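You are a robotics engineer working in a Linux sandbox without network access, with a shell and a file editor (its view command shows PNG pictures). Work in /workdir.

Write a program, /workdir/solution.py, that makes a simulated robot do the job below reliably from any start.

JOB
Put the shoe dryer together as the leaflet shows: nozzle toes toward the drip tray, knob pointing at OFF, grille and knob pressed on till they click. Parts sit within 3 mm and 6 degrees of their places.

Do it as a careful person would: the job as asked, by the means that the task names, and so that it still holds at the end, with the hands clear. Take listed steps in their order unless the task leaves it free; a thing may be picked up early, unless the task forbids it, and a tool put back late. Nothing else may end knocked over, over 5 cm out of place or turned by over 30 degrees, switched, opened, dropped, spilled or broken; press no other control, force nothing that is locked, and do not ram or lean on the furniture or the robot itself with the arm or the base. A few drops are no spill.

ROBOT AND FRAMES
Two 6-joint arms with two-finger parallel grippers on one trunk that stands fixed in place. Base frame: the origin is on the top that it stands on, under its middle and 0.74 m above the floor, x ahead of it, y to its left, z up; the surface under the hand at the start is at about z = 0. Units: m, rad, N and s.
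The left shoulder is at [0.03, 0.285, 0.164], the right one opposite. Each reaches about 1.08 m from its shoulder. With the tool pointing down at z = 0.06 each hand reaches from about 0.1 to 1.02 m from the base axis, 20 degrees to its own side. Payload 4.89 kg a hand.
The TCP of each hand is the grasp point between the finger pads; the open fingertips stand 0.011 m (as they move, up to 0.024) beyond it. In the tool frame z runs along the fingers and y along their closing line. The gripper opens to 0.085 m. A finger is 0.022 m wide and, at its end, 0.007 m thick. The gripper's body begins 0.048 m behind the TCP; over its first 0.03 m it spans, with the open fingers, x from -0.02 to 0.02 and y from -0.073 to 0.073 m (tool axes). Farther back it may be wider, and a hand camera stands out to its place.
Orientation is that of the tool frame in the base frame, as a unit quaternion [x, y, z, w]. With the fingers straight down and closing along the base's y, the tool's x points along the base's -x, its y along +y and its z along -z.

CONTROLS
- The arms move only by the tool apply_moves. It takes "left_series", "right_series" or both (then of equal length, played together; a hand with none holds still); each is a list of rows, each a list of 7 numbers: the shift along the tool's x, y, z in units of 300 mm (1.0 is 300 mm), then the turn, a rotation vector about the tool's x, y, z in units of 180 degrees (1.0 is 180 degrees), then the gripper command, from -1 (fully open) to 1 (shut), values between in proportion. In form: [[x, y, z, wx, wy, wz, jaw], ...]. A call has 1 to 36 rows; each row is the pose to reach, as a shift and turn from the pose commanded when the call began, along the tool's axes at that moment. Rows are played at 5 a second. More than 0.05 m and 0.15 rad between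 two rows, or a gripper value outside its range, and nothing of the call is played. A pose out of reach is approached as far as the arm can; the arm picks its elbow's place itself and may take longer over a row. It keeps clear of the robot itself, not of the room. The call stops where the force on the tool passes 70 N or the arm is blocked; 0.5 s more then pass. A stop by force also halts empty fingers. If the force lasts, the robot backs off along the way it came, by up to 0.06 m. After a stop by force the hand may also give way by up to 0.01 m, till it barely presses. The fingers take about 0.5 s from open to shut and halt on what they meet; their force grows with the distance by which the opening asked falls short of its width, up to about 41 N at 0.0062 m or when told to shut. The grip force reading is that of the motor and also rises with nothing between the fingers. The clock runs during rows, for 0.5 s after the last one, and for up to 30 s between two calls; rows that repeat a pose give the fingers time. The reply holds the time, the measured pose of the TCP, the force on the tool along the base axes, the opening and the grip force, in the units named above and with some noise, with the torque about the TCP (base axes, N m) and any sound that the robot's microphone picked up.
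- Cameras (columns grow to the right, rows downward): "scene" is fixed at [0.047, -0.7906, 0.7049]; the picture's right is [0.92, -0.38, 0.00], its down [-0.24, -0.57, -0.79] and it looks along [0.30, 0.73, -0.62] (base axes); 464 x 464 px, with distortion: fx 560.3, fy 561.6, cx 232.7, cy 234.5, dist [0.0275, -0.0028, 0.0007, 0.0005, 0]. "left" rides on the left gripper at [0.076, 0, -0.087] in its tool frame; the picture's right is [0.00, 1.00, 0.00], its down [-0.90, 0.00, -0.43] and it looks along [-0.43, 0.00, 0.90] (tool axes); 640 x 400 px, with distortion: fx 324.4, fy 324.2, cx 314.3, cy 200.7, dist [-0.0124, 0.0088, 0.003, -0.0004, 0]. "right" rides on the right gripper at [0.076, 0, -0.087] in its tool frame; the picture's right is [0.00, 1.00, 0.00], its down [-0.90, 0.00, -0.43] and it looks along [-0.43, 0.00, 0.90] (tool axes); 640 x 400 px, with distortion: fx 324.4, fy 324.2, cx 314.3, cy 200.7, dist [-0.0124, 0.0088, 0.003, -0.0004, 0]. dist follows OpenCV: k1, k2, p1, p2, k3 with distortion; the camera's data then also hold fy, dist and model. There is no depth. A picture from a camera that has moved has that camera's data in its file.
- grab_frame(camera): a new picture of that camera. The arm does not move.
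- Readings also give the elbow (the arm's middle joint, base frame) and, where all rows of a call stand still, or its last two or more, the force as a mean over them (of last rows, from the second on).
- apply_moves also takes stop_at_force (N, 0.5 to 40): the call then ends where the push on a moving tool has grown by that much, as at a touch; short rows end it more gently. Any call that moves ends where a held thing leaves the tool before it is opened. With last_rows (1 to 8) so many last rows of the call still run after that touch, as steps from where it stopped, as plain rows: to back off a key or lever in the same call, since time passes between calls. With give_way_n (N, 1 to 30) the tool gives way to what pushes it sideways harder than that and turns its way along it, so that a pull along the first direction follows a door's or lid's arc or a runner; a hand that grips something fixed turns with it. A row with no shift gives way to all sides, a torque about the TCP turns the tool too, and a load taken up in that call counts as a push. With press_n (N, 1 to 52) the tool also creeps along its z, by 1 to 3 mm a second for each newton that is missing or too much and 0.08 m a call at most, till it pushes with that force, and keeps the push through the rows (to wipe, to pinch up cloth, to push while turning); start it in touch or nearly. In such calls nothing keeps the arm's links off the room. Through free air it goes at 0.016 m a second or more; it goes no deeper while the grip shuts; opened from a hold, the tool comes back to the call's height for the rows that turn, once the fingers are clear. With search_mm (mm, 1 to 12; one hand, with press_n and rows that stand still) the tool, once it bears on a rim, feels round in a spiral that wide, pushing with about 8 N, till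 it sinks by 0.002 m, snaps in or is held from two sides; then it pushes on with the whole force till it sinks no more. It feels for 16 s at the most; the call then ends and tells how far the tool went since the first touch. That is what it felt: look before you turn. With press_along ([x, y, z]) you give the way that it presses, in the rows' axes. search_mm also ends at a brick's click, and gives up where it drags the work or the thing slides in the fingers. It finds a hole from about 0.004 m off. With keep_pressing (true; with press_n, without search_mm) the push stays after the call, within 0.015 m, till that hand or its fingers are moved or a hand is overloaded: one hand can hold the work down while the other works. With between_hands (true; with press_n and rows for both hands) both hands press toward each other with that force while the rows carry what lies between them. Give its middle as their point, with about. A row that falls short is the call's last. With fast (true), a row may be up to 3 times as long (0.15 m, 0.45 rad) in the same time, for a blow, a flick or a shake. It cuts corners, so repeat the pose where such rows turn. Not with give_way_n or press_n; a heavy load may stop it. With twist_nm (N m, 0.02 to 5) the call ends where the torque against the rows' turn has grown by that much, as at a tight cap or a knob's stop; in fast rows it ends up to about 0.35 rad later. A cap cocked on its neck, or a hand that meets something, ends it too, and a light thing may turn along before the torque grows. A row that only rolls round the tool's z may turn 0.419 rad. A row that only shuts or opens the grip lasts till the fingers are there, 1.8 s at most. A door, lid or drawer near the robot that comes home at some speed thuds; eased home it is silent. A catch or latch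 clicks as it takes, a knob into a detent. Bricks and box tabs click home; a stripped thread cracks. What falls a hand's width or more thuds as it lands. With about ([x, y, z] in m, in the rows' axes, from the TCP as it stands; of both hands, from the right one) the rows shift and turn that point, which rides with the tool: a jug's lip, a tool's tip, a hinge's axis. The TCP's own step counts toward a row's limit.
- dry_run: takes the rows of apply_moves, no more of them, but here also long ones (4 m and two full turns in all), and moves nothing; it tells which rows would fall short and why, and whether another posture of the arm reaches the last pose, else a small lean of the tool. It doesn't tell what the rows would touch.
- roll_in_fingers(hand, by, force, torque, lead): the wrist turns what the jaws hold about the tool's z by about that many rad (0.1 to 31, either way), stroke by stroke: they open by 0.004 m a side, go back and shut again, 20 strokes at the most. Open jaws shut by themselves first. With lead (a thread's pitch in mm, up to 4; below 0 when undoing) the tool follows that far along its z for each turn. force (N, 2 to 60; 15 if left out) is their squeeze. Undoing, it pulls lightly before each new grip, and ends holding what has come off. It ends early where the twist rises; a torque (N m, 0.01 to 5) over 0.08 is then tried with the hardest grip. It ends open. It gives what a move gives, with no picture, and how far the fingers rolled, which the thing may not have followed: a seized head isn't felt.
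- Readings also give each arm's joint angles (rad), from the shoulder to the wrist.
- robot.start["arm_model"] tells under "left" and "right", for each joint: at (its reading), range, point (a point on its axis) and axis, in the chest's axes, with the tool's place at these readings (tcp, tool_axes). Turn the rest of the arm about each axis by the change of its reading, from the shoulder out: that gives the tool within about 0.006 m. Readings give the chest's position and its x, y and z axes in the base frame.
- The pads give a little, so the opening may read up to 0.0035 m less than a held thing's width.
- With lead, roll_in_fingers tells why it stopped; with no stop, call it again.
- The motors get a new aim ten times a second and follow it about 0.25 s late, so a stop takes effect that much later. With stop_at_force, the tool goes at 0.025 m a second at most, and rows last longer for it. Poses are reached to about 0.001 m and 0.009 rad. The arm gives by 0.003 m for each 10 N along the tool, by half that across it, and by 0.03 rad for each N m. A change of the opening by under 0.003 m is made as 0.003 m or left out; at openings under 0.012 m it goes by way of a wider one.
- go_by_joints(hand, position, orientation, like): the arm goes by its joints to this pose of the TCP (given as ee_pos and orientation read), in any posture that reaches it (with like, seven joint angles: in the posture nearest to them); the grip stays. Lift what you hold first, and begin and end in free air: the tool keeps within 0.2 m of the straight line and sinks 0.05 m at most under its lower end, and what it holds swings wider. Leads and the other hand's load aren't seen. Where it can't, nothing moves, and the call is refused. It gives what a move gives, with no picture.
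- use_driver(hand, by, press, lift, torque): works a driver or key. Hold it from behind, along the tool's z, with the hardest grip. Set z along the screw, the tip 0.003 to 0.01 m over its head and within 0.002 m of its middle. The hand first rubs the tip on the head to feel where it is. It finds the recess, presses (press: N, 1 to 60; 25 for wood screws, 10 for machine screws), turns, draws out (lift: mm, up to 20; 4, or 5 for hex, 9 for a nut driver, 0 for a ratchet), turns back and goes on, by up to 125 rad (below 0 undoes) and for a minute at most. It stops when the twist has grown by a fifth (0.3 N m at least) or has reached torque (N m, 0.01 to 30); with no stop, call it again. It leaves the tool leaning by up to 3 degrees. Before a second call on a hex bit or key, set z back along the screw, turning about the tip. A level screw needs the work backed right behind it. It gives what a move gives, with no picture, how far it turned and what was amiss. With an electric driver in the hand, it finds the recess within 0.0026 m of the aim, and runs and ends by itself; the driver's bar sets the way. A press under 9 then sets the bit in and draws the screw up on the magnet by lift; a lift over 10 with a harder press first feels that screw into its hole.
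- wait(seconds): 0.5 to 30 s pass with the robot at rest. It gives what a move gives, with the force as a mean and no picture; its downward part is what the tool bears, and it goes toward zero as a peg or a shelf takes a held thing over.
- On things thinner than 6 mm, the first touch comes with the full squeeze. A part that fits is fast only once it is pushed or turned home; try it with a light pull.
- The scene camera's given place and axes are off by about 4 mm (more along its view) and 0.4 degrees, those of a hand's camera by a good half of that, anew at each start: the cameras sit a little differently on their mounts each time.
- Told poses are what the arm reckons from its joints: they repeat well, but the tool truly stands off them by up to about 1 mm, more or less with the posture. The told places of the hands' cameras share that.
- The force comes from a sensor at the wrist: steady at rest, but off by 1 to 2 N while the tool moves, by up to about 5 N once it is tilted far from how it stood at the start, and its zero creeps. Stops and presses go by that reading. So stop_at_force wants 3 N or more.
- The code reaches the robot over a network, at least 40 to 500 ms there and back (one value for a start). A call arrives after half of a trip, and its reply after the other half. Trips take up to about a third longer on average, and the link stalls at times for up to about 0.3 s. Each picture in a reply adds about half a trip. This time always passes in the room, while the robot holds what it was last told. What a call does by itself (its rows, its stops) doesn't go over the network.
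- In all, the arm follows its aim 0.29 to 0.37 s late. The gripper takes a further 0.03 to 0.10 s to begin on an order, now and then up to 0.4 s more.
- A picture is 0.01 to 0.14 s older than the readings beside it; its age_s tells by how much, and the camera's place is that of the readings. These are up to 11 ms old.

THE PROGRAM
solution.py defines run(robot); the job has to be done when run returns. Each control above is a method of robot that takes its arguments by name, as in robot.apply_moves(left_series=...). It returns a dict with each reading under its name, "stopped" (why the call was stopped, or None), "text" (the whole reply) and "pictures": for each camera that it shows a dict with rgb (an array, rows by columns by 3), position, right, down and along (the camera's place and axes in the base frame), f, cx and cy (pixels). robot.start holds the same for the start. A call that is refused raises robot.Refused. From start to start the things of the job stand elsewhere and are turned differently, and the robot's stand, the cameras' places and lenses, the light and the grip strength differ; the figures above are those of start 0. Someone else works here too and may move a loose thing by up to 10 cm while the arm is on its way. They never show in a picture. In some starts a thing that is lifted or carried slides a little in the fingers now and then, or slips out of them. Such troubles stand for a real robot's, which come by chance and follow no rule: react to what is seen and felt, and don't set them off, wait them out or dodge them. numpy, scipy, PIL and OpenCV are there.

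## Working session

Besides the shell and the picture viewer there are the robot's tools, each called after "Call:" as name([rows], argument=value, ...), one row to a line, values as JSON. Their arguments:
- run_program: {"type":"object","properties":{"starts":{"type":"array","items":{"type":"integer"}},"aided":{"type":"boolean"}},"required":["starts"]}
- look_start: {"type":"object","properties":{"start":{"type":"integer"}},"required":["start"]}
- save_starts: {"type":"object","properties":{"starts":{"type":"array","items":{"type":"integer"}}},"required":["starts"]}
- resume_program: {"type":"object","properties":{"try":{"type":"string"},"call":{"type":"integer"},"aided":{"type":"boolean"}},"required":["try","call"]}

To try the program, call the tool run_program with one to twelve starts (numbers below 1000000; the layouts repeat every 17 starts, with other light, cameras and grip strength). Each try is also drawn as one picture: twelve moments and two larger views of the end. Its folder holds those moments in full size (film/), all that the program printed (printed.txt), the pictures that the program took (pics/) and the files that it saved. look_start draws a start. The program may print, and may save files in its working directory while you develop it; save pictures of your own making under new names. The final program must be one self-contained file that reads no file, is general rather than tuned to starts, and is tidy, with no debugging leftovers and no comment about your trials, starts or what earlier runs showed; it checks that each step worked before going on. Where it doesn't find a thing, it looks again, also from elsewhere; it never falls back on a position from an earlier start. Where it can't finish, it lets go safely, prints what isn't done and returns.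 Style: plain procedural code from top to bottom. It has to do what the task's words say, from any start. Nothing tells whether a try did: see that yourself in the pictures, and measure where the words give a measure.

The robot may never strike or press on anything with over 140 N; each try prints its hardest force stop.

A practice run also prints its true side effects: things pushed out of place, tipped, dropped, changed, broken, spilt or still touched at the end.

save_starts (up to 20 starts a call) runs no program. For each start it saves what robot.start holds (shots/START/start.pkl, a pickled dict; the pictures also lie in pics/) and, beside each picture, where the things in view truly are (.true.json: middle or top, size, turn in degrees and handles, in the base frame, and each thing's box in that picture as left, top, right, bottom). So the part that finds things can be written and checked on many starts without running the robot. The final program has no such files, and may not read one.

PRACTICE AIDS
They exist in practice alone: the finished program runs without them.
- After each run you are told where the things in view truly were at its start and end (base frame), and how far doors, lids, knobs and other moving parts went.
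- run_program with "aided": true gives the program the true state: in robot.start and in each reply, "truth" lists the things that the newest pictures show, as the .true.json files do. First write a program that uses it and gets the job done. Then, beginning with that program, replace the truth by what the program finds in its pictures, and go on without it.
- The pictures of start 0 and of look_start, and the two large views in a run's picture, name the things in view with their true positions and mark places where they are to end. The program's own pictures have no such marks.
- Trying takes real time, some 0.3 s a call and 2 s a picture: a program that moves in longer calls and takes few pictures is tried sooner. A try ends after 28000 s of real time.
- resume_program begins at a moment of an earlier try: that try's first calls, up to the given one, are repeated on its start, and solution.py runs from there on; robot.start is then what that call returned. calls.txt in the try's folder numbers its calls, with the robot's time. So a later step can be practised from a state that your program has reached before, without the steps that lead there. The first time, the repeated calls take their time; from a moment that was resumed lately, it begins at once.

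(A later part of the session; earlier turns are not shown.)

```bash
cd /workdir; wc -l dev/p*.py; cat dev/p7_job.py
```

```text
   372 dev/p1_arm.py
   268 dev/p2_fit.py
    98 dev/p3_things.py
   342 dev/p4_find.py
   391 dev/p5_plan.py
   244 dev/p6_look.py
   589 dev/p7_job.py
  2304 total

# ---------------------------------------------------------------- handling parts

# The seats in the leaflet's order: the kind of part, its place in the body's frame, how far above
# that place it enters, and the number of the seat whose part carries it.
SEATS = [("filter", (-0.07, 0, 0.022), 0.038, None), ("wheel", (0, 0, 0.022), 0.038, None),
         ("knob", (0.07, -0.01, 0.06), 0.011, None), ("grille", (0, 0, 0.054), 0.007, None),
         ("tray", (0, -0.089, 0.014), 0.011, None),
         ("tube", (0.12, 0, 0.06), 0.02, None), ("tube", (-0.12, 0, 0.06), 0.02, None),
         ("tube", (0.12, 0, 0.135), 0.02, 5), ("tube", (-0.12, 0, 0.135), 0.02, 6),
         ("nozzle", (0.12, 0, 0.21), 0.02, 7), ("nozzle", (-0.12, 0, 0.21), 0.02, 8)]
CLICKING = ("knob", "grille")


def part_in(number):
    return next((thing for thing in state["things"] if thing.get("seat") == number), None)


def next_seat():
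    return next((number for number in range(len(SEATS)) if not part_in(number)), len(SEATS))


def seat_pose(number):
    """Where the part of this seat belongs: in the body, or on the tube that carries it."""
    _, place, _, carrier = SEATS[number]
    pose = state["body"]["pose"] @ shift(*place)
    if carrier is not None and part_in(carrier):
        pose[:2, 3] = carry(part_in(carrier)["pose"], [0, 0, 0.075])[:2]
    return pose


def nearest_alike(kind, seat, pose):
    """The seat, turned into that one of its equal poses which lies nearest to the given pose."""
    angle = heading(inverse(seat) @ pose)
    period = 360 if kind == "knob" else KINDS[kind][1]
    return seat @ turn("z", period * round(angle / period) if period else angle)


def foot(kind, pose):
    """The corners of a part's underside."""
    _, _, half_x, half_y, *_ = BULK[kind][0]
    return carry(pose, ring(half_x, half_y, 0) if KINDS[kind][1] else circle(half_x, 0, facets=4))


def held_pose(hand):
    return tool_now(hand) @ state["held"][hand]["in hand"]


def check_hold(hand):
    """Raises Trouble, with the part noted as lost, if it is no longer between the fingers."""
    part = state["held"].get(hand)
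    if part and not max(part["width"] - 0.006, 0.0012) < opening_now(hand) < part["width"] + 0.008:
        part["pose"] = held_pose(hand)
        del state["held"][hand]
        lose(part)
        raise Trouble(f"the {part['kind']} is not in the fingers")


def close_up(view):
    """The view in the tool's frame, with nothing held taken to hide anything."""
    return dict(view, tool=np.eye(4), load=[])


def swung(part, pose, angle):
    """A pose in the fingers, turned about the line between the pads."""
    pad = shift(z=tip_reach(part["width"]) - 0.004)
    return pad @ turn("y", angle) @ inverse(pad) @ pose


def fit_held_tray(part, view, swings):
    """Fits the tray in the fingers by its blue alone, which leaves out the edges of whatever lies behind it."""
    blue = cv2.GaussianBlur(view["image"][..., 2] - view["image"][..., 0], (0, 0), 0.7)
    view = dict(view, image=np.clip(100 + blue[..., None] * np.float32([-0.5, 0, 0.5]), 0, None))
    fits = [fit_model([view], NEAR_MODELS["tray"], swung(part, part["in hand"], swing), (0.003, 0.0003, 0.006, 1e-6, 0.08, 0.003),
                      (), (30, 16, 8, 4, 3)) for swing in swings]
    return max(fits, key=lambda fit: fit["support"] + 0.04 * (fit is fits[0]))


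def note_grip(hand):
    """Measures where the part sits in the fingers while it still stands, and keeps that view to compare with.

    Tells whether the part shows there as it should.
    """
    part, view = state["held"][hand], close_up(take_view(hand))
    model, pose = MODELS[part["kind"]], part["in hand"]
    if part["kind"] == "tray":
        check = fit_held_tray(part, view, (0,))
        pose = shift((check["pose"][0, 3] - pose[0, 3]) * (check["support"] > 0.5)) @ pose
    else:
        fit = fit_model([view], model, pose, (0.0001, 0.0001, 1e-6, 0.0005, 1e-6, 0.001))
        loose = fit_model([view], model, pose, (0.003, 0.0001, 1e-6, 1e-6, 1e-6, 0.001), (), (24, 12, 5, 3))
        shifted = loose["support"] > fit["support"] + 0.3 and abs(loose["pose"][0, 3] - fit["pose"][0, 3]) > 0.003
        pose = (loose if shifted else fit)["pose"]
        check = fit_model([view], model, pose, (0.001, 0.001, 0.001, 0.01, 0.01, 0.02))
    part["in hand"] = aim_pointer([view], pose, ()) if part["kind"] == "knob" and is_upright(part["pose"]) else pose
    part["as gripped"] = part["in hand"], view
    return check["seen"] < 0.2 or check["support"] > 0.33


def come_over(part, plan, opening):
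    """Brings the hand over the part and looks at it once more; gives the tool pose to come down to."""
    hand, kind = plan["hand"], part["kind"]
    set_jaws(hand, opening)
    go_over(hand, part["pose"] @ plan["tool"], RISE, f"the {kind}", part_balls(kind, inverse(plan["tool"])))
    view = take_view(hand)
    recheck([view], part)
    raised = is_upright(part["pose"]) and part["pose"][2, 3] > 0.008
    fit = fit_thing([view], kind, part["pose"], things_but(part), spread=(0.002, 0.002, 0.0002, 0.005, 0.005, 0.03) if raised else None)
    if fit["seen"] > 0.3 and fit["support"] < 0.5:
        lose(part)
        raise Trouble(f"the {kind} is not where it was")
    if fit["seen"] > 0.3:
        moved = np.linalg.norm(foot(kind, fit["pose"]) - foot(kind, part["pose"]), axis=1).max()
        part["pose"] = fit["pose"]
        if moved > 0.007:
            raise Trouble(f"the {kind} has moved")
    if state["lost"]:
        raise Trouble("something has been moved")
    tool = part["pose"] @ plan["tool"]
    glide(hand, above(tool, RISE - 0.015))
    return tool


def take(part, plan):
    """Grips the part and lifts it."""
    hand, kind = plan["hand"], part["kind"]
    tool = come_over(part, plan, plan["opening"])
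    if play(hand, way_down(tool, RISE - 0.015, 0.004, 0.005), stop_at_force=6) or glide(hand, tool, 0.002, stop_at_force=6):
        if not stands_on_table(part["pose"]):
            state["balks"][hand].append(tool)
        lose(part)
        raise Trouble(f"the fingers met something on their way down to the {kind}")
    set_jaws(hand, 0)
    hold = inverse(tool_now(hand)) @ part["pose"]
    part.update({"in hand": shift(y=(inverse(plan["tool"])[1, 3] - hold[1, 3])) @ hold, "width": plan["width"], "seat": None})
    state["held"][hand] = part
    check_hold(hand)
    if not note_grip(hand) and stands_on_table(part["pose"]):
        give_up_grip(hand, tool, f"the {kind} is not in the fingers as it should be")
    start = tool_now(hand)
    stopped = play(hand, way_down(start, 0, 0.012 if stands_on_table(part["pose"]) else 0.04, 0.004), stop_at_force=12)
    check_hold(hand)
    if stopped:
        glide(hand, start, 0.004, stop_at_force=20)
        give_up_grip(hand, tool, f"the {kind} does not come up")
    glide(hand, above(start, RISE), 0.025)
    check_hold(hand)


def let_go(hand):
    """Opens the fingers a little and lifts the hand clear."""
    part = state["held"][hand]
    part["pose"] = held_pose(hand)
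    del state["held"][hand], part["as gripped"]
    set_jaws(hand, min(part["width"] + 0.012, FULL_OPEN))
    start = tool_now(hand)
    play(hand, [above(start, height) for height in (0.003, 0.008, 0.015, 0.025, 0.04, 0.065, 0.095, RISE, RISE)])


def give_up_grip(hand, tool, reason):
    """Leaves the gripped part where it is, to be looked at afresh and taken in another way."""
    part = state["held"][hand]
    let_go(hand)
    state["balks"][hand].append(tool)
    lose(part)
    raise Trouble(reason)


def slip_in_view(part, view):
    """The pose in the fingers at which the edges that the part had at the grip meet those in this view, and how well.

    The pose that is known so far is kept unless another one is clearly better.
    """
    gripped, first_view = part["as gripped"]
    first, now = (edge_profiles(dict(first_view, image=one["image"]), NEAR_MODELS[part["kind"]], gripped, (), span)
                  for one, span in ((first_view, 3), (view, 60)))
    rows = np.arange(len(first["merit"]))
    best = np.argmax((first["merit"] + 0.5 * first["sharp"]) / (1 + (first["offsets"] / 2) ** 2), 1)
    stir = first["slope"] @ np.array([[0, 0, 0.001, 0, 0, 0], difference(swung(part, gripped, 1), gripped)]).T
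    weights = np.minimum(np.linalg.norm(stir, axis=1) / 1.5, 1) ** 2 * (first["sharp"][rows, best] > 0.5)
    offsets = np.arange(-60, 60.1, 0.25)
    shown = np.array([(np.minimum(sharp / 0.5, 1)[:, None] * np.exp(-((places[:, None] - offsets) / 0.85) ** 2)).max(0)
                      for places, sharp in zip(now["offsets"], now["sharp"])])

    def agreement(poses, asides):
        points = first["local"] @ np.swapaxes(poses[:, :3, :3], 1, 2) + poses[:, None, :3, 3]
        places = ((project(first_view, points)[0] - first["pixels"]) * first["normal"]).sum(-1) + first["offsets"][rows, best]
        columns = (np.clip((places + aside * first["slope"][:, 0] + 60.125) * 4, 0, len(offsets) - 1).astype(int) for aside in asides)
        return np.array([shown[rows, column] @ weights for column in columns]) / max(weights.sum(), 1)

    asides, slides, swings = np.arange(-0.003, 0.0031, 0.00025), np.arange(-0.011, 0.021, 0.00025), np.arange(-12, 12.1, 0.5)
    turned = np.array([swung(part, gripped, swing) for swing in swings])
    poses = np.array([shift(z=slide) @ turned for slide in slides])
    scores = agreement(poses.reshape(-1, 4, 4), asides).reshape(len(asides), len(slides), len(swings))
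    scores -= 50 * np.abs(asides)[:, None, None] + 4 * np.abs(slides)[:, None] + 0.012 * np.abs(swings)
    aside, slide, swing = np.unravel_index(scores.argmax(), scores.shape)
    moved = agreement(part["in hand"][None], [0])[0, 0] < 0.65 * scores.max()
    return {"pose": shift(asides[aside]) @ poses[slide, swing] if moved else part["in hand"], "support": scores.max()}


def measure_held(hand, view):
    """Finds whether the part has slid, swung or turned between the pads."""
    part, near = state["held"][hand], close_up(view)
    is_tray, gripped = part["kind"] == "tray", part["as gripped"][0]
    fit = fit_held_tray(part, near, (0, 8, -8, 16, -16, 24, -24)) if is_tray else slip_in_view(part, near)
    if fit["support"] < (0.65 if is_tray else 0.3):
        raise Trouble(f"the {part['kind']} can't be made out in the fingers")
    part["in hand"] = aim_pointer([near], fit["pose"], ()) if part["kind"] == "knob" else fit["pose"]
    view["load"] = [{"kind": part["kind"], "pose": view["tool"] @ part["in hand"]}]
    if abs(difference(part["in hand"], gripped)[4]) > np.radians(6 if is_tray else 3.5):
        raise Trouble(f"the {part['kind']} has swung in the fingers")


def measure_body(views):
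    """Finds the body afresh in close views."""
    body = state["body"]
    fit = fit_model(views, MODELS["body"], body["pose"], (0.0002, 0.0002, 1e-6, 1e-6, 1e-6, 0.0005), things_but(body), (8, 5, 3))
    loose = fit_model(views, MODELS["body"], body["pose"], STANDING, things_but(body), (16, 10, 5, 3))
    if loose["support"] > fit["support"] + (0.14 if fit["support"] > 0.7 else 0.02):
        fit = loose
    if fit["support"] < 0.55:
        lose(body)
        raise Trouble("the dryer body is not where it was")
    move_body(fit["pose"])


def fit_seated(views, part):
    """Fits a part where it belongs in its seat, but for the play that it has there."""
    seat = nearest_alike(part["kind"], state["body"]["pose"] @ shift(*SEATS[part["seat"]][1]), part["pose"])
    return fit_model(views, MODELS[part["kind"]], seat, (0.0001, 0.0001, 1e-6, 1e-6, 1e-6, 0.002), things_but(part), (7, 4, 3))


def sight(hand, number):
    """Looks at the held part, the body and the tube that carries the seat; gives the seat's pose."""
    kind, _, _, carrier = SEATS[number]
    view = take_view(hand)
    measure_held(hand, view)
    measure_body([view])
    if carrier is not None:
        part_in(carrier)["pose"] = fit_seated([view], part_in(carrier))["pose"]
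    return nearest_alike(kind, seat_pose(number), held_pose(hand))


def hold_at(hand, goal):
    """Brings the held part straight to a pose."""
    part = state["held"][hand]
    stopped = glide(hand, goal @ inverse(part["in hand"]), 0.012)
    check_hold(hand)
    if stopped:
        raise Trouble(f"the {part['kind']} met something: {stopped}")


def wrench_now(hand):
    reading = state["reading"]
    return np.r_[reading.get(hand + "_mean force", reading[hand + "_ft_force"]), reading[hand + "_ft_torque"]]


def press(hand, force, rows, **options):
    """Presses the held part straight down; tells whether it clicked."""
    tool = tool_now(hand)
    play(hand, [tool] * rows, press_n=force, press_along=[float(x) for x in -tool[2, :3]], **options)
    check_hold(hand)
    return any(sound in str(state["reading"].get("heard")) for sound in ("snap", "click"))


def way_off_rim(hand, load):
    """A small level shift that takes the held part off the rim that it bears on with this load.

    A chamfer shows the way by its push. Where the tray lies flat on the rim, the torque tells which end or side does.
    """
    if np.linalg.norm(load[:2]) > 1.3 or state["held"][hand]["kind"] != "tray":
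        return 0.0008 * unit(load[:2]) * (np.linalg.norm(load[:2]) > 1.0)
    touch = tool_now(hand)[:3, 3] + np.array([-load[4], load[3], 0]) / load[2]
    touch = carry(inverse(held_pose(hand)), touch)[:2]
    return held_pose(hand)[:2, :2] @ (np.sign(touch) * [-0.0012, -0.0007] * (np.abs(touch) > [0.06, 0.008]))


def feel_in(hand, seat, entry):
    """Lowers the held part into its seat, peck by peck if it meets the rim, and pushes it home; tells whether it is."""
    kind = state["held"][hand]["kind"]
    hanging, load, slack = wrench_now(hand), np.zeros(6), 0.0035 if kind in CLICKING else 0.0025

    def heights():
        return foot(kind, held_pose(hand))[:, 2] - seat[2, 3]

    for last_resort in [False] * 4 + [True, False]:
        if load[2] > 2 and heights().min() < entry - 0.005 and kind != "tray":
            clicked = press(hand, 12, 4)
        elif load[2] > 2 and last_resort:
            clicked = press(hand, 10, 4, search_mm=4)
        else:
            if load[2] > 2:
                aside, tool = way_off_rim(hand, load), tool_now(hand)
                if not aside.any():
                    continue
                play(hand, [shift(z=0.004) @ tool] + [shift(*aside, 0.004) @ tool] * 2)
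            glide(hand, shift(z=-max(heights().mean() + 0.002, 0.002)) @ tool_now(hand), 0.002, stop_at_force=3.5)
            clicked = press(hand, 6, 4)
        load = wrench_now(hand) - hanging
        if kind in ("tray", "knob"):
            measure_held(hand, take_view(hand))
        if kind == "knob" and not clicked and abs(heading(inverse(seat) @ held_pose(hand))) > 2.5:
            break
        if clicked or heights().mean() < slack and np.ptp(heights()) < 0.006:
            if kind in CLICKING:
                return clicked or press(hand, 26, 10) or press(hand, 36, 8)
            press(hand, 8 if kind == "tray" else 15, 5)
            if heights().mean() < -0.016 or (wrench_now(hand) - hanging)[2] < 3:
                state["doubt"] = True
                raise Trouble(f"nothing bears the {kind} in its place")
            return True
    return False


def insert(hand, number):
    """Lines the held part up over its seat by sight, and brings it home by feel."""
    kind, _, entry, _ = SEATS[number]
    seat = sight(hand, number)
    for _ in range(3):
        hold_at(hand, shift(z=entry + 0.014) @ seat)
        seat = sight(hand, number)
        for above in (0.008, 0.003):
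            hold_at(hand, shift(z=entry + above) @ seat)
        if feel_in(hand, seat, entry):
            return
        glide(hand, shift(z=seat[2, 3] + entry + 0.025 - held_pose(hand)[2, 3]) @ tool_now(hand), 0.003, stop_at_force=10)
        check_hold(hand)
        seat = sight(hand, number)
    raise Trouble(f"the {kind} does not go in")


def confirm(part):
    """Looks how a part lies that has just been left on the table."""
    if not examine(part, [], 0.7):
        lose(part)
        raise Trouble(f"the {part['kind']} has not stayed where it was left")


def set_down(hand, goal):
    """Sets the held part down on the table, at about this pose."""
    part = state["held"][hand]
    tool = goal @ inverse(part["in hand"])
    go_over(hand, tool, RISE, f"set the {part['kind']} down")
    glide(hand, above(tool, RISE - 0.015))
    if not glide(hand, above(tool, 0.012), 0.005, stop_at_force=5):
        glide(hand, shift(z=-0.022) @ tool, 0.0015, stop_at_force=3)
    check_hold(hand)
    let_go(hand)
    part["pose"] = shift(*(part["pose"] - goal)[:2, 3]) @ landed(part["kind"], goal)
    confirm(part)


def drag(part, plan):
    """Draws a part along the table under the fingertips."""
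    hand, tool = plan["hand"], come_over(part, plan, DRAG_OPENING)
    if not play(hand, way_down(tool, RISE - 0.015, 0.012, 0.005), stop_at_force=5):
        glide(hand, shift(z=-0.01) @ tool, 0.002, stop_at_force=3)
    start = tool_now(hand)
    if -0.008 < start[2, 3] - tool[2, 3] < 0.012:
        line = tool_line(start, shift(*plan["way"]) @ start, 0.005)
        free = clearance(hand, joints_for(hand, line), obstacles(part), DRAG_OPENING, None, whole_arm(OTHER[hand])) > -0.004
        play(hand, [start] * 2 + list(line[:np.cumprod(free).sum()]), press_n=5, press_along=(-start[2, :3]).tolist())
        part["pose"] = shift(*(tool_now(hand) - start)[:2, 3]) @ part["pose"]
    play(hand, way_down(tool_now(hand), 0, RISE, 0.02))
    confirm(part)


def put_away(hand):
    """Sets the held part down wherever there is room, upright if the grip allows."""
    part = state["held"][hand]
    part["pose"] = held_pose(hand)
    grip = {"hand": hand, "tool": inverse(part["in hand"]), "width": part["width"], "score": 0}
    for rest in stand_ups(part, grip) + new_rests(part, grip, KINDS[part["kind"]][2][1:]) + [resting(part["kind"], part["pose"][2, :3])]:
        plan = plan_setting_down(part, [dict(grip, rest=rest)], lambda pose: True)
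        if plan:
            return set_down(hand, plan["goal"])
    raise Trouble(f"no room to set the {part['kind']} down")


def fit_at_seat(views, kind, number, near):
    """Fits a part in its seat, part way in, on its rim and cocked; the best fit tells whether it is there, and home."""
    _, place, entry, _ = SEATS[number]
    seat = nearest_alike(kind, state["body"]["pose"] @ shift(*place), near)
    ways = [shift(z=height) for height in np.linspace(0, entry, int(entry / 0.006) + 2)]
    rise = 0.005 if kind == "tray" else 0.0025
    for axis, half in zip("yx", BULK[kind][0][2:4]):
        ways += [shift(z=rise) @ turn(axis, side * np.degrees(rise / half)) for side in (1, -1)]
    fits = [fit_thing(views, kind, seat @ way, things_but(part_in(number)), (7, 4, 3), (0.0005, 0.0005, 0.0003, 0.005, 0.005, 0.02))
            for way in ways]
    fit = max(fits, key=lambda one: one["support"] + 0.06 * (one is fits[0]))
    error = difference(fit["pose"], seat)
    high = (foot(kind, fit["pose"])[:, 2] - seat[2, 3]).max()
    there = fit["support"] > (0.68 if kind == "tray" else 0.42)
    return dict(fit, there=there, home=there and np.linalg.norm(error[:2]) < 0.0027 and high < 0.003 and np.linalg.norm(error[3:]) < 0.08)


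def is_seen_home(views, part):
    """Whether the views show the part in its seat; the wheel is known by its colour down in the well."""
    if part["kind"] != "wheel":
        fit = fit_at_seat(views, part["kind"], part["seat"], part["pose"])
        return fit["home"] and fit["seen"] > 0.25
    seat = seat_pose(part["seat"])
    steep = [view for view in views if unit(camera_pose(view)[:3, 3] - seat[:3, 3])[2] > 0.9]
    colours, count = colours_at(steep, carry(seat, circle(0.016, 0.01)))
    return colours[:, COLOURS.index("red")] @ count > 0.4 * max(count.sum(), 8)


def misfit(views, part):
    """Looks whether a part sits right; if not, takes note of that and tells what is to be mended.

    A part that has clicked is fast, and stays as it is.
    """
    fit = fit_at_seat(views, part["kind"], part["seat"], part["pose"])
    if fit["seen"] > 0.15 and not fit["there"]:
        lose(part)
        return f"the {part['kind']} is not in its place"
    part["askew"] = fit["seen"] > 0.15 and not fit["home"]
    if part["askew"] and part["kind"] not in CLICKING:
        part.update(pose=fit["pose"], seat=None)
        return f"the {part['kind']} does not sit right"
    return None


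def find_in_seat(views):
    """Looks whether a missing part has fallen into the seat that is next in turn, or onto it."""
    number = next_seat()
    if number == len(SEATS) or SEATS[number][0] not in missing():
        return
    kind = SEATS[number][0]
    part = {"kind": kind, "pose": seat_pose(number), "seat": number, "worth": 1}
    if kind == "wheel":
        there = is_seen_home(views, part)
    else:
        fit = fit_at_seat(views, kind, number, part["pose"])
        part.update(pose=fit["pose"], seat=number if fit["home"] and kind not in CLICKING else None)
        there = fit["there"] and fit["worth"] > 0.6
    if there:
        state["things"].append(part)


def lies_on_dryer(part):
    x, y, z = carry(inverse(state["body"]["pose"]), middle(part))
    return abs(x) < 0.165 and -0.125 < y < 0.065 and z > 0.012


def fill_seat(number):
    """Fits a part into the seat, or moves a part so that one can be fitted."""
    kind, _, entry, _ = SEATS[number]
    seat = seat_pose(number)
    parts = [thing for thing in things_but() if thing["kind"] == kind and thing.get("seat") is None]
    parts = [part for part in parts if lies_on_dryer(part)] or parts
    plans = [(plan_fitting(part, seat), part) for part in parts]
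    plan, part = max((pair for pair in plans if pair[0]), key=lambda pair: pair[0]["score"], default=(None, None))
    if not plan:
        part, plan = next(filter(None, (plan_help(part, seat) for part in parts)), (None, None))
        if not plan:
            state["balks"] = {hand: [] for hand in HANDS}
            for part in parts:
                lose(part)
            raise Trouble(f"no {kind} is within reach")
        if "way" in plan:
            return drag(part, plan)
        take(part, plan)
        return set_down(plan["hand"], plan["goal"])
    take(part, plan)
    hand = plan["hand"]
    height = max(entry + 0.04, RISE - seat[2, 3])
    go_over(hand, seat_pose(number) @ inverse(seat) @ plan["goal"] @ inverse(part["in hand"]), height, f"the seat of the {kind}")
    insert(hand, number)
    let_go(hand)
    part.update(seat=number, pose=nearest_alike(kind, seat_pose(number), part["pose"]))
    views = [take_view(hand)]
    measure_body(views)
    if not is_seen_home(views, part):
        state["doubt"] = True
        if kind == "wheel":
            lose(part)
        raise Trouble(f"the {kind} is not seen in its seat")


def inspect():
    """Looks the dryer over from several sides; raises Trouble if a part is not as it should be."""
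    body = state["body"]
    top = max(middle(thing)[2] for thing in state["things"] if thing is body or thing.get("seat") is not None)
    ways = [((heading(body["pose"]) + angle + 180) % 360 - 180, 35) for angle in (90, 140, 40, -90, -140, -40, 180, 0)]
    views = look_around(body["pose"][:3, 3] + top / 2 * UP, 0.3 + top / 3, ways, 3)
    measure_body(views)
    state["doubt"] = False
    buried = [seat[3] for number, seat in enumerate(SEATS) if part_in(number)]
    faults = [misfit(views, part_in(number)) for number, seat in enumerate(SEATS)
              if part_in(number) and number not in buried and seat[0] != "wheel"]
    if any(faults):
        raise Trouble("; ".join(filter(None, faults)))


def find_tumbled(views, kind, barren):
    """Looks in the views for signs of a missing part, however it lies, and examines these."""
    for part in detect(views, colour_votes(views, things_but()), kind, 1, things_but(), 0.45):
        if all(np.linalg.norm(middle(part) - place) > 0.03 for place in barren):
            if examine(part, views, 0.75):
                return
            barren.append(middle(part))
    for _ in range(2):
        part = {"kind": kind, "pose": detect_roughly(views, kind, things_but(), barren)}
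        if part["pose"] is None or examine(part, views, 0.75):
            return
        barren.append(middle(part))


def find_lost():
    """Looks for whatever is missing: first about where it was last, then all over the table."""
    views, barren = [], {kind: [] for kind in COUNTS}
    spots = [np.r_[spot[:2], 0.03] for spot in state["lost"][-2:]]
    rounds = [lambda spot=spot: look_around(spot, 0.38, ((0, 0), (90, 20), (-90, 20), (180, 20), (0, 25)), 3) for spot in spots]
    for more, least in [(more, 0.65) for more in rounds] + [(lambda: survey(SURVEYS[0]), 0.6), (lambda: survey(SURVEYS[1]), 0.52)]:
        if missing():
            views += more()
            recheck(views)
            find_large(views, least)
            find_in_seat(views)
            for kind in [kind for kind in missing() if kind in COUNTS]:
                find_tumbled(views, kind, barren[kind])


def recover():
    """Gets the hands free and clear after trouble, finds what has been lost and settles doubts about the dryer."""
    for hand in HANDS:
        try:
            check_hold(hand)
        except Trouble as trouble:
            print(trouble)
        if hand not in state["held"] and state["jaw"][hand] > 0.99:
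            set_jaws(hand, opening_now(hand) + 0.012)
        rise_clear(hand)
    find_lost()
    state["lost"] = []
    for hand in list(state["held"]):
        put_away(hand)
    if state["doubt"]:
        inspect()


def assemble():
    """Fills the seats in their order, then looks the whole over; goes back to whatever is not right."""
    troubles, unsettled = np.zeros(len(SEATS) + 1), True
    while troubles.max() < 12:
        number = next_seat()
        try:
            if unsettled:
                unsettled = False
                recover()
            elif number < len(SEATS):
                troubles[number] += 0.5
                fill_seat(number)
            else:
                return inspect()
        except (Trouble, state["robot"].Refused) as trouble:
            print(trouble)
            troubles[number] += 1
            unsettled = True


def leave():
    """Lets go of whatever is held, without dropping it, and takes both hands out of the way."""
    for hand in list(state["held"]):
        try:
            put_away(hand)
        except Trouble:
            if hand in state["held"]:
                glide(hand, shift(z=-tool_now(hand)[2, 3]) @ tool_now(hand), 0.004, stop_at_force=4)
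                let_go(hand)
    for hand in sorted(HANDS, key=lambda hand: hand in state["parked"]):
        rise_clear(hand)
        park(hand)


def run(robot):
    state.clear()
    state.update({"robot": robot, "reading": robot.start, "jaw": {hand: -1.0 for hand in HANDS}, "mount": {}, "told mount": {},
                  "calibrated": set(), "table tint": {}, "things": [], "held": {}, "lost": [], "doubt": False, "parked": set(),
                  "balks": {hand: [] for hand in HANDS}, "unknown": [block(shift(0.7, 0.02), 0.27, 0.36, 0, 0.275)]})
    for stage in (explore, assemble, leave):
        try:
            if stage is not assemble or "body" in state:
                stage()
        except (Trouble, robot.Refused) as trouble:
            print(trouble)
    undone = [seat[0] for number, seat in enumerate(SEATS) if not part_in(number) or part_in(number).get("askew")]
    print("Not done: " + ", ".join(undone) if undone else "The shoe dryer is put together.")
```

```bash
cd /workdir; cat dev/p2_fit.py dev/p3_things.py
```

```text
# ---------------------------------------------------------------- shape models

TONES = {"dark": (-0.33, -0.33, -0.33), "light": (0.33, 0.33, 0.33), "pale": (-0.6, 0.0, 1.0),
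         "slate": (-1.4, 0.0, 0.9), "blue": (-0.7, 0.0, 0.7), "red": (0.7, -0.7, 0.0), "green": (-1.1, 0.8, -0.05), "any": (0.0, 0.0, 0.0)}


def ring(half_x, half_y, z, rounding=0.0, x=0.0, y=0.0, facets=4):
    """A rounded rectangle, counterclockwise seen from above."""
    points = []
    for corner, (sx, sy) in enumerate(((1, 1), (-1, 1), (-1, -1), (1, -1))):
        for angle in np.linspace(0, np.pi / 2, facets + 1 if rounding else 1) + corner * np.pi / 2:
            points.append((x + sx * (half_x - rounding) + rounding * np.cos(angle),
                           y + sy * (half_y - rounding) + rounding * np.sin(angle), z))
    return np.array(points)


def circle(radius, z, x=0.0, y=0.0, facets=36):
    angles = np.arange(facets) * 2 * np.pi / facets
    return np.c_[x + radius * np.cos(angles), y + radius * np.sin(angles), np.full(facets, z)]


def prism(lower, top, tone, creases=False):
    return lower, np.c_[lower[:, :2], np.full(len(lower), top)], tone, creases


def build_model(solids, marks=()):
    """Solids are convex (lower ring, upper ring, tone, whether the upper rim shows as a crease).

    Marks are (ring, tone), counterclockwise as they are seen. The model lists all edges, each with
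    the normals of the two faces that meet in it, and the planes that bound each solid.
    """
    edges, hulls = [], []
    for index, (lower, upper, tone, creases) in enumerate(solids):
        lower_next, upper_next = np.roll(lower, -1, 0), np.roll(upper, -1, 0)
        sides = unit(np.cross(upper_next - lower, upper - lower_next))
        caps = unit(np.array([-np.cross(lower, lower_next).sum(0), np.cross(upper, upper_next).sum(0)]))
        normals = np.r_[sides, caps]
        hulls.append(np.c_[normals, (np.r_[lower, upper] @ normals.T).max(0)])
        for k in range(len(lower)):
            edges += [(lower[k], lower_next[k], sides[k], caps[0], TONES[tone], (index, 0, 0)),
                      (upper[k], upper_next[k], sides[k], caps[1], TONES[tone], (index, creases, 0)),
                      (lower[k], upper[k], sides[k], sides[k - 1], TONES[tone], (index, 0, 0))]
    for points, tone in marks:
        face = unit(np.cross(points, np.roll(points, -1, 0)).sum(0))
        for a, b in zip(points, np.roll(points, -1, 0)):
            edges.append((a, b, unit(np.cross(b - a, face)), face, TONES[tone], (-1, 0, 1)))
    model = dict(zip(("from", "to", "side", "cap", "tone", "role"), np.array(edges, float).transpose(1, 0, 2)))
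    width = max(len(hull) for hull in hulls)
    model["hulls"] = np.array([np.r_[hull, np.repeat(hull[:1], width - len(hull), 0)] for hull in hulls])
    model["solid tones"] = np.array([TONES[solid[2]] for solid in solids])
    model["rings"] = [np.r_[solid[0], solid[1]] for solid in solids]
    model["dark patches"] = ([corners for corners, solid in zip(model["rings"], solids) if solid[2] == "dark"]
                             + [points for points, tone in marks if tone == "dark"])
    model["corners"] = np.concatenate(model["rings"])
    model["middle"] = (model["corners"].min(0) + model["corners"].max(0)) / 2
    model["half"] = np.ptp(model["corners"], axis=0) / 2
    return model


def pierce(model, eye, points):
    """Where the rays from the eye (at 0) to the points (at 1) enter each solid; inf where they miss it."""
    hulls = model["hulls"]
    slope = np.tensordot(points - eye, hulls[..., :3], (1, 2))
    slope[np.abs(slope) < 1e-12] = 1e-12
    reach = (hulls[..., 3] - hulls[..., :3] @ eye) / slope
    enter = np.where(slope < 0, reach, 0).max(-1)
    return np.where(enter < np.where(slope > 0, reach, np.inf).min(-1), enter, np.inf)


def outline(model, eye, spacing):
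    """Points on the model's edges that show from the eye: place, direction, outward way, tone and edge number."""
    ray = eye - (model["from"] + model["to"]) / 2
    side, cap = (model["side"] * ray).sum(1) > 0, (model["cap"] * ray).sum(1) > 0
    owner, crease, mark = model["role"].T
    chosen = np.flatnonzero(np.where(mark > 0, cap, (side != cap) | (side & cap & (crease > 0))))
    ends = np.cumsum(np.linalg.norm(model["to"][chosen] - model["from"][chosen], axis=1))
    stations = np.arange(spacing / 2, ends[-1], spacing)
    slot = np.searchsorted(ends, stations)
    edge = chosen[slot]
    direction = unit(model["to"][edge] - model["from"][edge])
    points = model["to"][edge] - direction * (ends[slot] - stations)[:, None]
    across = unit(np.cross(direction, points - eye))
    outward = model["side"][edge] + model["cap"][edge] * (side != cap)[edge, None] * (mark[edge, None] == 0)
    outward = across * np.sign((across * outward).sum(1))[:, None]
    enter = pierce(model, eye, points + 0.0005 * outward)
    rim = ((side != cap) & (mark == 0))[edge]
    alike = (model["tone"][edge, None] == model["solid tones"]).all(-1) & rim[:, None]
    foreign = owner[edge, None] != np.arange(len(model["hulls"]))
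    keep = ~(foreign & ((enter < 0.99) | (alike & np.isfinite(enter)))).any(1)
    tones = model["tone"][edge] * (rim | (mark[edge] > 0))[:, None]
    return points[keep], direction[keep], outward[keep], tones[keep], edge[keep]


# ---------------------------------------------------------------- pictures

def camera_pose(view):
    return view["tool"] @ state["mount"][view["hand"]]


def project(view, points, camera=None):
    """Pixels and depths of points."""
    camera = camera_pose(view) if camera is None else camera
    local = (points - camera[:3, 3]) @ camera[:3, :3]
    depth = local[..., 2]
    x, y = np.moveaxis(np.clip(local[..., :2] / np.maximum(depth, 1e-3)[..., None], -3, 3), -1, 0)
    k1, k2, p1, p2, k3 = view["dist"]
    r2 = np.minimum(x * x + y * y, 2.0)
    gain = 1 + r2 * (k1 + r2 * (k2 + r2 * k3))
    u = x * gain + 2 * p1 * x * y + p2 * (r2 + 2 * x * x)
    v = y * gain + p1 * (r2 + 2 * y * y) + 2 * p2 * x * y
    return np.stack([u * view["f"] + view["cx"], v * view["fy"] + view["cy"]], -1), depth


def sample(image, pixels):
    """The image's values at a two-dimensional array of pixel places."""
    return cv2.remap(image, pixels.astype(np.float32), None, cv2.INTER_LINEAR, borderMode=cv2.BORDER_REPLICATE)


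def in_sight(view, points, others=()):
    """Which points lie in the picture with neither the robot nor one of the other things in front of them."""
    pixels, depth = project(view, points)
    rows, columns = view["cover"].shape
    u, v = np.moveaxis(np.round(pixels).astype(int), -1, 0)
    clear = (u > 3) & (v > 3) & (u < columns - 4) & (v < rows - 4) & (depth > 0.02)
    clear &= depth < view["cover"][np.clip(v, 0, rows - 1), np.clip(u, 0, columns - 1)]
    clear[clear] = ~hidden(camera_pose(view)[:3, 3], points[clear], [*others, *view["load"]])
    return clear


def hidden(eye, points, others):
    """Which points have one of the things between them and the eye."""
    covered = np.zeros(len(points), bool)
    rays = unit(points - eye)
    for thing in others:
        model, back = MODELS[thing["kind"]], inverse(thing["pose"])
        towards = carry(thing["pose"], model["middle"]) - eye
        near = np.flatnonzero(towards @ towards - (rays @ towards) ** 2 < model["half"] @ model["half"])
        if len(near):
            covered[near] |= (pierce(model, carry(back, eye), carry(back, points[near])) < 0.99).any(1)
    return covered


def finger_shapes(opening):
    """Corner points of convex pieces that cover the fingers, in the tool frame."""
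    half, tip = opening / 2, tip_reach(opening)
    pieces = []
    for side in (1, -1):
        for wide, inner, outer, back, front in ((0.0115, 0.0, 0.008, 0.04, 0.0), (0.01, 0.006, 0.016, 0.05, 0.006),
                                                (0.015, 0.004, 0.036, 0.06, 0.036), (0.021, -0.004, 0.045, 0.075, 0.043)):
            pieces.append(np.array([(x, side * (half + y), tip - z)
                                    for x in (-wide, wide) for y in (inner, outer) for z in (back, front)]))
    return pieces


def make_view(hand, picture):
    """A picture with its camera's data, the tool's pose and the depth at which the robot covers each pixel."""
    told = shift(*picture["position"])
    told[:3, :3] = Rotation.from_matrix(np.array([picture[k] for k in ("right", "down", "along")]).T).as_matrix()
    if hand not in state["told mount"]:
        state["told mount"][hand] = state["mount"][hand] = inverse(tool_now(hand)) @ told
    view = {key: picture[key] for key in ("f", "fy", "cx", "cy", "dist")}
    view.update(hand=hand, tool=tool_now(hand), opening=opening_now(hand), load=[])
    view["tool"][:3, :3] = told[:3, :3] @ state["told mount"][hand][:3, :3].T
    view["image"] = cv2.GaussianBlur(np.asarray(picture["rgb"], np.float32), (0, 0), 0.6)
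    cover = np.full(view["image"].shape[:2], np.inf, np.float32)
    mast = [(-0.27 * z, 0, 0.1 + z, 0.026) for z in np.arange(0, 0.8, 0.025)]
    mast += [(x, 0, 0.103, 0.03) for x in np.arange(-0.1, 0.07, 0.02)] + [(0, 0, z, 0.053) for z in (0.015, 0.06)]
    feet = [(0.06, y, z, 0.066 if z else 0.076) for y in (0.42, -0.42) for z in np.arange(7) * 0.03]
    balls = np.r_[mast, feet, whole_arm(hand)[:WRIST_BALLS.start], whole_arm(OTHER[hand])]
    shell = unit(np.array([(x, y, z) for x in (-1, 0, 1) for y in (-1, 0, 1) for z in (-1, 0, 1) if x or y or z]))
    pixels, depths = project(view, balls[:, None, :3] + 1.05 * balls[:, 3:, None] * shell)
    for k in np.argsort(-depths.mean(1)):
        if depths[k].min() > 0.02:
            cv2.fillConvexPoly(cover, cv2.convexHull(pixels[k].astype(np.int32)), float(depths[k].min()))
    for piece in finger_shapes(view["opening"]):
        pixels, depths = project(view, carry(view["tool"], piece))
        shape = cv2.fillConvexPoly(np.zeros(cover.shape, np.uint8), cv2.convexHull(np.round(pixels).astype(np.int32)), 1)
        shape = cv2.dilate(shape, np.ones((7, 7) if hand in state["calibrated"] else (25, 25), np.uint8)) > 0
        cover[shape] = np.minimum(cover[shape], depths.min())
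    view["cover"] = cover
    return view


def take_view(hand):
    view = make_view(hand, state["robot"].grab_frame(camera=hand)["pictures"][hand])
    held = state["held"].get(hand)
    if held:
        view["load"] = [{"kind": held["kind"], "pose": view["tool"] @ held["in hand"]}]
    return view


# ---------------------------------------------------------------- fitting models to edges

def edge_profiles(view, model, pose, others, span):
    """For each visible edge point, how well an edge of the right tone shows at each offset across it."""
    camera = camera_pose(view)
    eye = carry(inverse(pose), camera[:3, 3])
    distance = np.linalg.norm(eye - model["middle"])
    spacing = max(2.5 * distance / view["f"], np.linalg.norm(model["half"]) / 45)
    local, direction, outward, tones, edge = outline(model, eye, spacing)
    points = carry(pose, local)
    keep = np.ones(len(points), bool) if others is None else in_sight(view, points, others)
    found = {"all": len(points), "points": points[keep], "local": local[keep], "edge": edge[keep]}
    if keep.sum() < 6:
        return None
    points, tones = points[keep], tones[keep]
    pixels, depth = project(view, points)
    tangent = unit(project(view, points + 1e-4 * direction[keep] @ pose[:3, :3].T)[0] - pixels)
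    normal = tangent[:, ::-1] * [1, -1]
    away = project(view, points + 1e-4 * outward[keep] @ pose[:3, :3].T)[0] - pixels
    normal *= np.where((normal * away).sum(1) < 0, -1, 1)[:, None]
    offsets = np.arange(-span - 2, span + 2.1, 0.5)
    line = pixels[:, None] + offsets[:, None] * normal[:, None]
    colours = sum(sample(view["image"], line + k * tangent[:, None]) for k in (-1.2, 0, 1.2)) / 3
    steep = np.linalg.norm(colours[:, 5:-3] - colours[:, 3:-5], axis=-1)
    logs = np.log(colours + 8)
    tone = np.einsum("nsc,nc->ns", logs[:, :-8] - logs[:, 8:], tones)
    any_tone = np.where(tones.any(1), model.get("any tone", 0.0), 0.5)
    tone = np.maximum(tone, any_tone[:, None] * np.linalg.norm(logs[:, :-8] - logs[:, 8:], axis=-1))
    before, here, after = steep[:, :-2], steep[:, 1:-1], steep[:, 2:]
    peak = (here > before) & (here >= after)
    found["offsets"] = offsets[5:-5] + 0.25 * (before - after) / np.minimum(before - 2 * here + after, -1e-6) * peak
    found["sharp"] = peak * np.clip(here / 4 - 0.4, 0, 1)
    toned = np.clip(tone[:, 1:-1] / 0.12 - 0.25, 0, 1)
    found["merit"] = found["sharp"] * toned * np.sqrt(here / (here.max(1, keepdims=True) + 1e-6))
    scaled = (pixels - [view["cx"], view["cy"]]) / view["f"]
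    pull = np.c_[normal, -(normal * scaled).sum(1)] @ camera[:3, :3].T * (view["f"] / depth)[:, None]
    found.update(pixels=pixels, normal=normal, slope=np.c_[pull, np.cross(points - pose[:3, 3], pull)])
    return found


def fit_model(views, model, pose, spread, others=(), spans=(7, 4, 3)):
    """Moves the model onto the edges in the views.

    spread is how far (shifts and turns, base axes) the pose may be from the given one. The result has the
    pose, the share of the visible edge points that lie on an edge (support), the share of the points that
    are visible (seen), and the pose's information matrix.
    A long thing's sides fit anywhere along its length, so its support is limited by that of its ends.
    """
    anchor, prior = pose, np.diag(1 / np.square(spread))
    result = {"pose": pose, "support": 0.0, "seen": 0.0, "information": np.zeros((6, 6)), "each": [None] * len(views)}
    for span in spans:
        profiles = [edge_profiles(view, model, pose, others, span) for view in views]
        used = [found for found in profiles if found]
        if not used:
            return result
        offsets, merit, slope = (np.concatenate([found[key] for found in used]) for key in ("offsets", "merit", "slope"))
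        rows, step, lag = np.arange(len(slope)), np.zeros(6), difference(pose, anchor)
        for width in np.geomspace(0.6 * span, max(0.6, 0.15 * span), 7):
            miss = offsets - (slope @ step)[:, None]
            best = np.argmax(merit / (1 + (miss / width) ** 2), 1)
            miss = miss[rows, best]
            weight = merit[rows, best] / (1 + (miss / width) ** 2) ** 2
            information = slope.T @ (slope * weight[:, None]) / max(width, 0.8) ** 2
            pull = slope.T @ (weight * miss) / max(width, 0.8) ** 2
            step += np.linalg.solve(information + prior, pull - prior @ (lag + step))
        pose = nudged(pose, step)
    good = (np.abs(miss) < 1.3) & (merit[rows, best] > 0.25)
    cuts = np.cumsum([len(found["slope"]) for found in used])[:-1]
    for found, hits, place, share in zip(used, *(np.split(x, cuts) for x in (good, offsets[rows, best], weight))):
        found.update(good=hits, place=place, weight=share)
    on_ends = good[np.abs(np.concatenate([found["local"][:, 0] for found in used])) > model.get("ends", np.inf)]
    support = min(good.mean(), 0.25 + on_ends.mean()) if len(on_ends) > 4 else good.mean()
    result.update(pose=pose, support=support, information=information, each=profiles,
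                  seen=max(len(found["slope"]) / found["all"] for found in used))
    return result


# ---------------------------------------------------------------- the things

def slanted_ring(back, front, half_x, rounding):
    """A cross-section of the nozzle between a point (y, z) on its back and one on its front."""
    (y, z), (dy, dz) = np.add(back, front) / 2, np.subtract(back, front)
    half_y = np.hypot(dy, dz) / 2
    section = ring(half_x, half_y, 0, min(rounding, half_y - 1e-4), facets=3)
    return carry(shift(0, y, z) @ turn("x", np.degrees(np.arctan2(dz, dy))), section)


NOZZLE_RINGS = [ring(0.018, 0.026, z, 0.0097, facets=3) for z in (0, 0.024)] + [
    slanted_ring(row[:2], row[2:4], *row[4:]) for row in 0.001 * np.array([
        (20.75, 44.35, -25.1, 41.8, 19.6, 11.4), (12.0, 65.0, -28.85, 55.6, 20.2, 13.3),
        (-2.1, 82.1, -32.5, 67.3, 20.8, 12.1), (-17.6, 93.1, -40.2, 74.9, 19.4, 10.9),
        (-33.25, 97.9, -46.55, 79.7, 18.2, 9.0), (-42.9, 98.1, -51.1, 84.2, 14.5, 7.2),
        (-50.0, 96.5, -54.2, 87.25, 9.75, 4.6)])]
NOZZLE_SOLIDS = [(lower, upper, "blue", False) for lower, upper in zip(NOZZLE_RINGS, NOZZLE_RINGS[1:])]

TRAY_SOLIDS = [(ring(0.1297, 0.0223, 0, 0.005), ring(0.13, 0.0223, 0.0208, 0.005), "blue", False)]
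SOCKET = ring(0.0153, 0.0233, -0.0001, 0.007)[::-1]
LEAFLET_FACE = shift(0, -0.0964, 0.0065) @ turn("x", 60) @ shift(y=0.1495)

MODELS = {
    "leaflet": build_model([(*(carry(LEAFLET_FACE, ring(0.2097, 0.1495, z)) for z in (-0.005, 0)), "light", False)]),
    "leaflet foot": build_model([prism(ring(0.2097, 0.02, 0, y=-0.077), 0.005, "light")]),
    "body": build_model(
        [prism(ring(0.1598, 0.0598, 0.0045, 0.0118), 0.0594, "pale"), prism(ring(0.148, 0.0325, 0.002, y=-0.0875), 0.0244, "pale")]
        + [prism(ring(0.0145, 0.0225, 0.06, 0.0062, x=x), 0.077, "dark") for x in (0.12, -0.12)],
        [(ring(0.00736, 0.0354, 0.0595, x=-0.07), "dark"), (circle(0.0359, 0.0595), "dark")]),
    "filter": build_model([prism(ring(0.00695, 0.0347, 0), 0.0535, "green", True)]),
    "wheel": build_model([prism(circle(0.032, 0), 0.0029, "red"), prism(circle(0.008, 0.0029, facets=20), 0.0266, "any", True)]),
    "knob": build_model([prism(circle(0.0153, 0, facets=28), 0.0182, "dark")],
                        [(ring(0.0016, 0.007, 0.0197, y=0.008), "light"), (circle(0.0044, -0.0001, facets=12)[::-1], "dark")]),
    "grille": build_model(
        [prism(circle(0.035, 0), 0.005, "dark"), prism(circle(0.0409, 0.005), 0.0097, "dark"),
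         prism(circle(0.0091, 0.0097, facets=20), 0.023, "any")], [(circle(0.0328, 0.0098), "any"), (circle(0.0328, -0.0001)[::-1], "any")]),
    "tray": dict(build_model(TRAY_SOLIDS), ends=0.126),
    "tube": build_model(
        [prism(ring(0.018, 0.026, 0, 0.0099), 0.075, "slate", True), prism(ring(0.01465, 0.0226, 0.075, 0.0062), 0.0908, "slate"),
         (ring(0.01465, 0.0226, 0.0908, 0.0062), ring(0.0124, 0.0202, 0.095, 0.0041), "slate", False)],
        [(ring(0.01185, 0.0199, 0.0951, 0.0036), "dark"), (SOCKET, "dark")]),
    "nozzle": build_model(NOZZLE_SOLIDS, [(SOCKET, "dark")]),
}

# From as near as the fingers, the nozzle's vents and the tray's rounded rim show too.
NEAR_MODELS = dict(MODELS, nozzle=build_model(NOZZLE_SOLIDS, [
    (carry(shift(0, y, z) @ turn("x", -slope), ring(0.0102, 0.0011, 0)), "dark") for y, z, slope in (
        (0.0152, 0.0574, 65), (0.0095, 0.0681, 55), (0.0022, 0.0768, 48), (-0.0058, 0.0848, 38), (-0.0153, 0.0912, 28), (-0.025, 0.0956, 18))]))
NEAR_MODELS["tray"] = dict(build_model([prism(ring(0.13, 0.0225, 0, 0.005), 0.0213, "blue")]), ends=0.126)

# A part that has tumbled may lie against any background, and the tray's open top has to be told from its bottom.
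TUMBLED_MODELS = {kind: {**model, "any tone": 0.5} for kind, model in MODELS.items()}
TUMBLED_MODELS["tray"].update(build_model(TRAY_SOLIDS, [(ring(0.1278, 0.0201, 0.0209, 0.003), "any")]))

POINTER = build_model([prism(ring(0.0016, 0.007, 0.0196, y=0.008), 0.0197, "light")])

# For each kind: its colour class, the turn after which it looks the same (0 if it is round),
# and the directions in its own frame that point up when it rests on the table, upright first.
KINDS = {
    "body": ("grey", 360, [(0, 0, 1)]),
    "leaflet": ("not table", 360, [(0, 0, 1)]),
    "leaflet foot": ("not table", 360, [(0, 0, 1)]),
    "tray": ("blue", 180, [(0, 0, 1), (0, 1, 0), (0, 0, -1)]),
    "nozzle": ("blue", 360, [(0, 0, 1), (1, 0, 0.03), (-1, 0, 0.03), (0, 0.952, 0.306), (0, -0.695, -0.72), (0, -0.92, -0.39)]),
    "wheel": ("red", 0, [(0, 0, 1), (0.48, 0, -0.88)]),
    "filter": ("green", 180, [(0, 0, 1), (1, 0, 0), (0, 1, 0)]),
    "grille": ("dark", 0, [(0, 0, 1), (0.39, 0, -0.92)]),
    "tube": ("dark", 180, [(0, 0, 1), (1, 0, 0), (0, 1, 0), (0, 0, -1)]),
    "knob": ("dark", 0, [(0, 0, 1), (1, 0, 0), (0, 0, -1)]),
}


def resting(kind, up):
    """The pose of a thing that rests on the table with its middle over the origin."""
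    pose = np.eye(4)
    pose[:3, :3] = Rotation.align_vectors([UP], [unit(np.array(up, float))])[0].as_matrix()
    corners = carry(pose, MODELS[kind]["corners"])
    return shift(*-(corners.min(0) + corners.max(0))[:2] / 2, 0 if up[2] == 1 else -corners[:, 2].min()) @ pose


def model_distance(kind, pose, points):
    """About how far the points lie outside the thing; below zero inside it."""
    hulls = MODELS[kind]["hulls"]
    local = carry(inverse(pose), points)
    return np.min([(local @ hull[:, :3].T - hull[:, 3]).max(-1) for hull in hulls], 0)


def middle(thing):
    return carry(thing["pose"], MODELS[thing["kind"]]["middle"])


def is_upright(pose):
    return pose[2, 2] > 0.98


def stands_on_table(pose):
    return pose[2, 2] > 0.9995 and abs(pose[2, 3]) < 0.002
```

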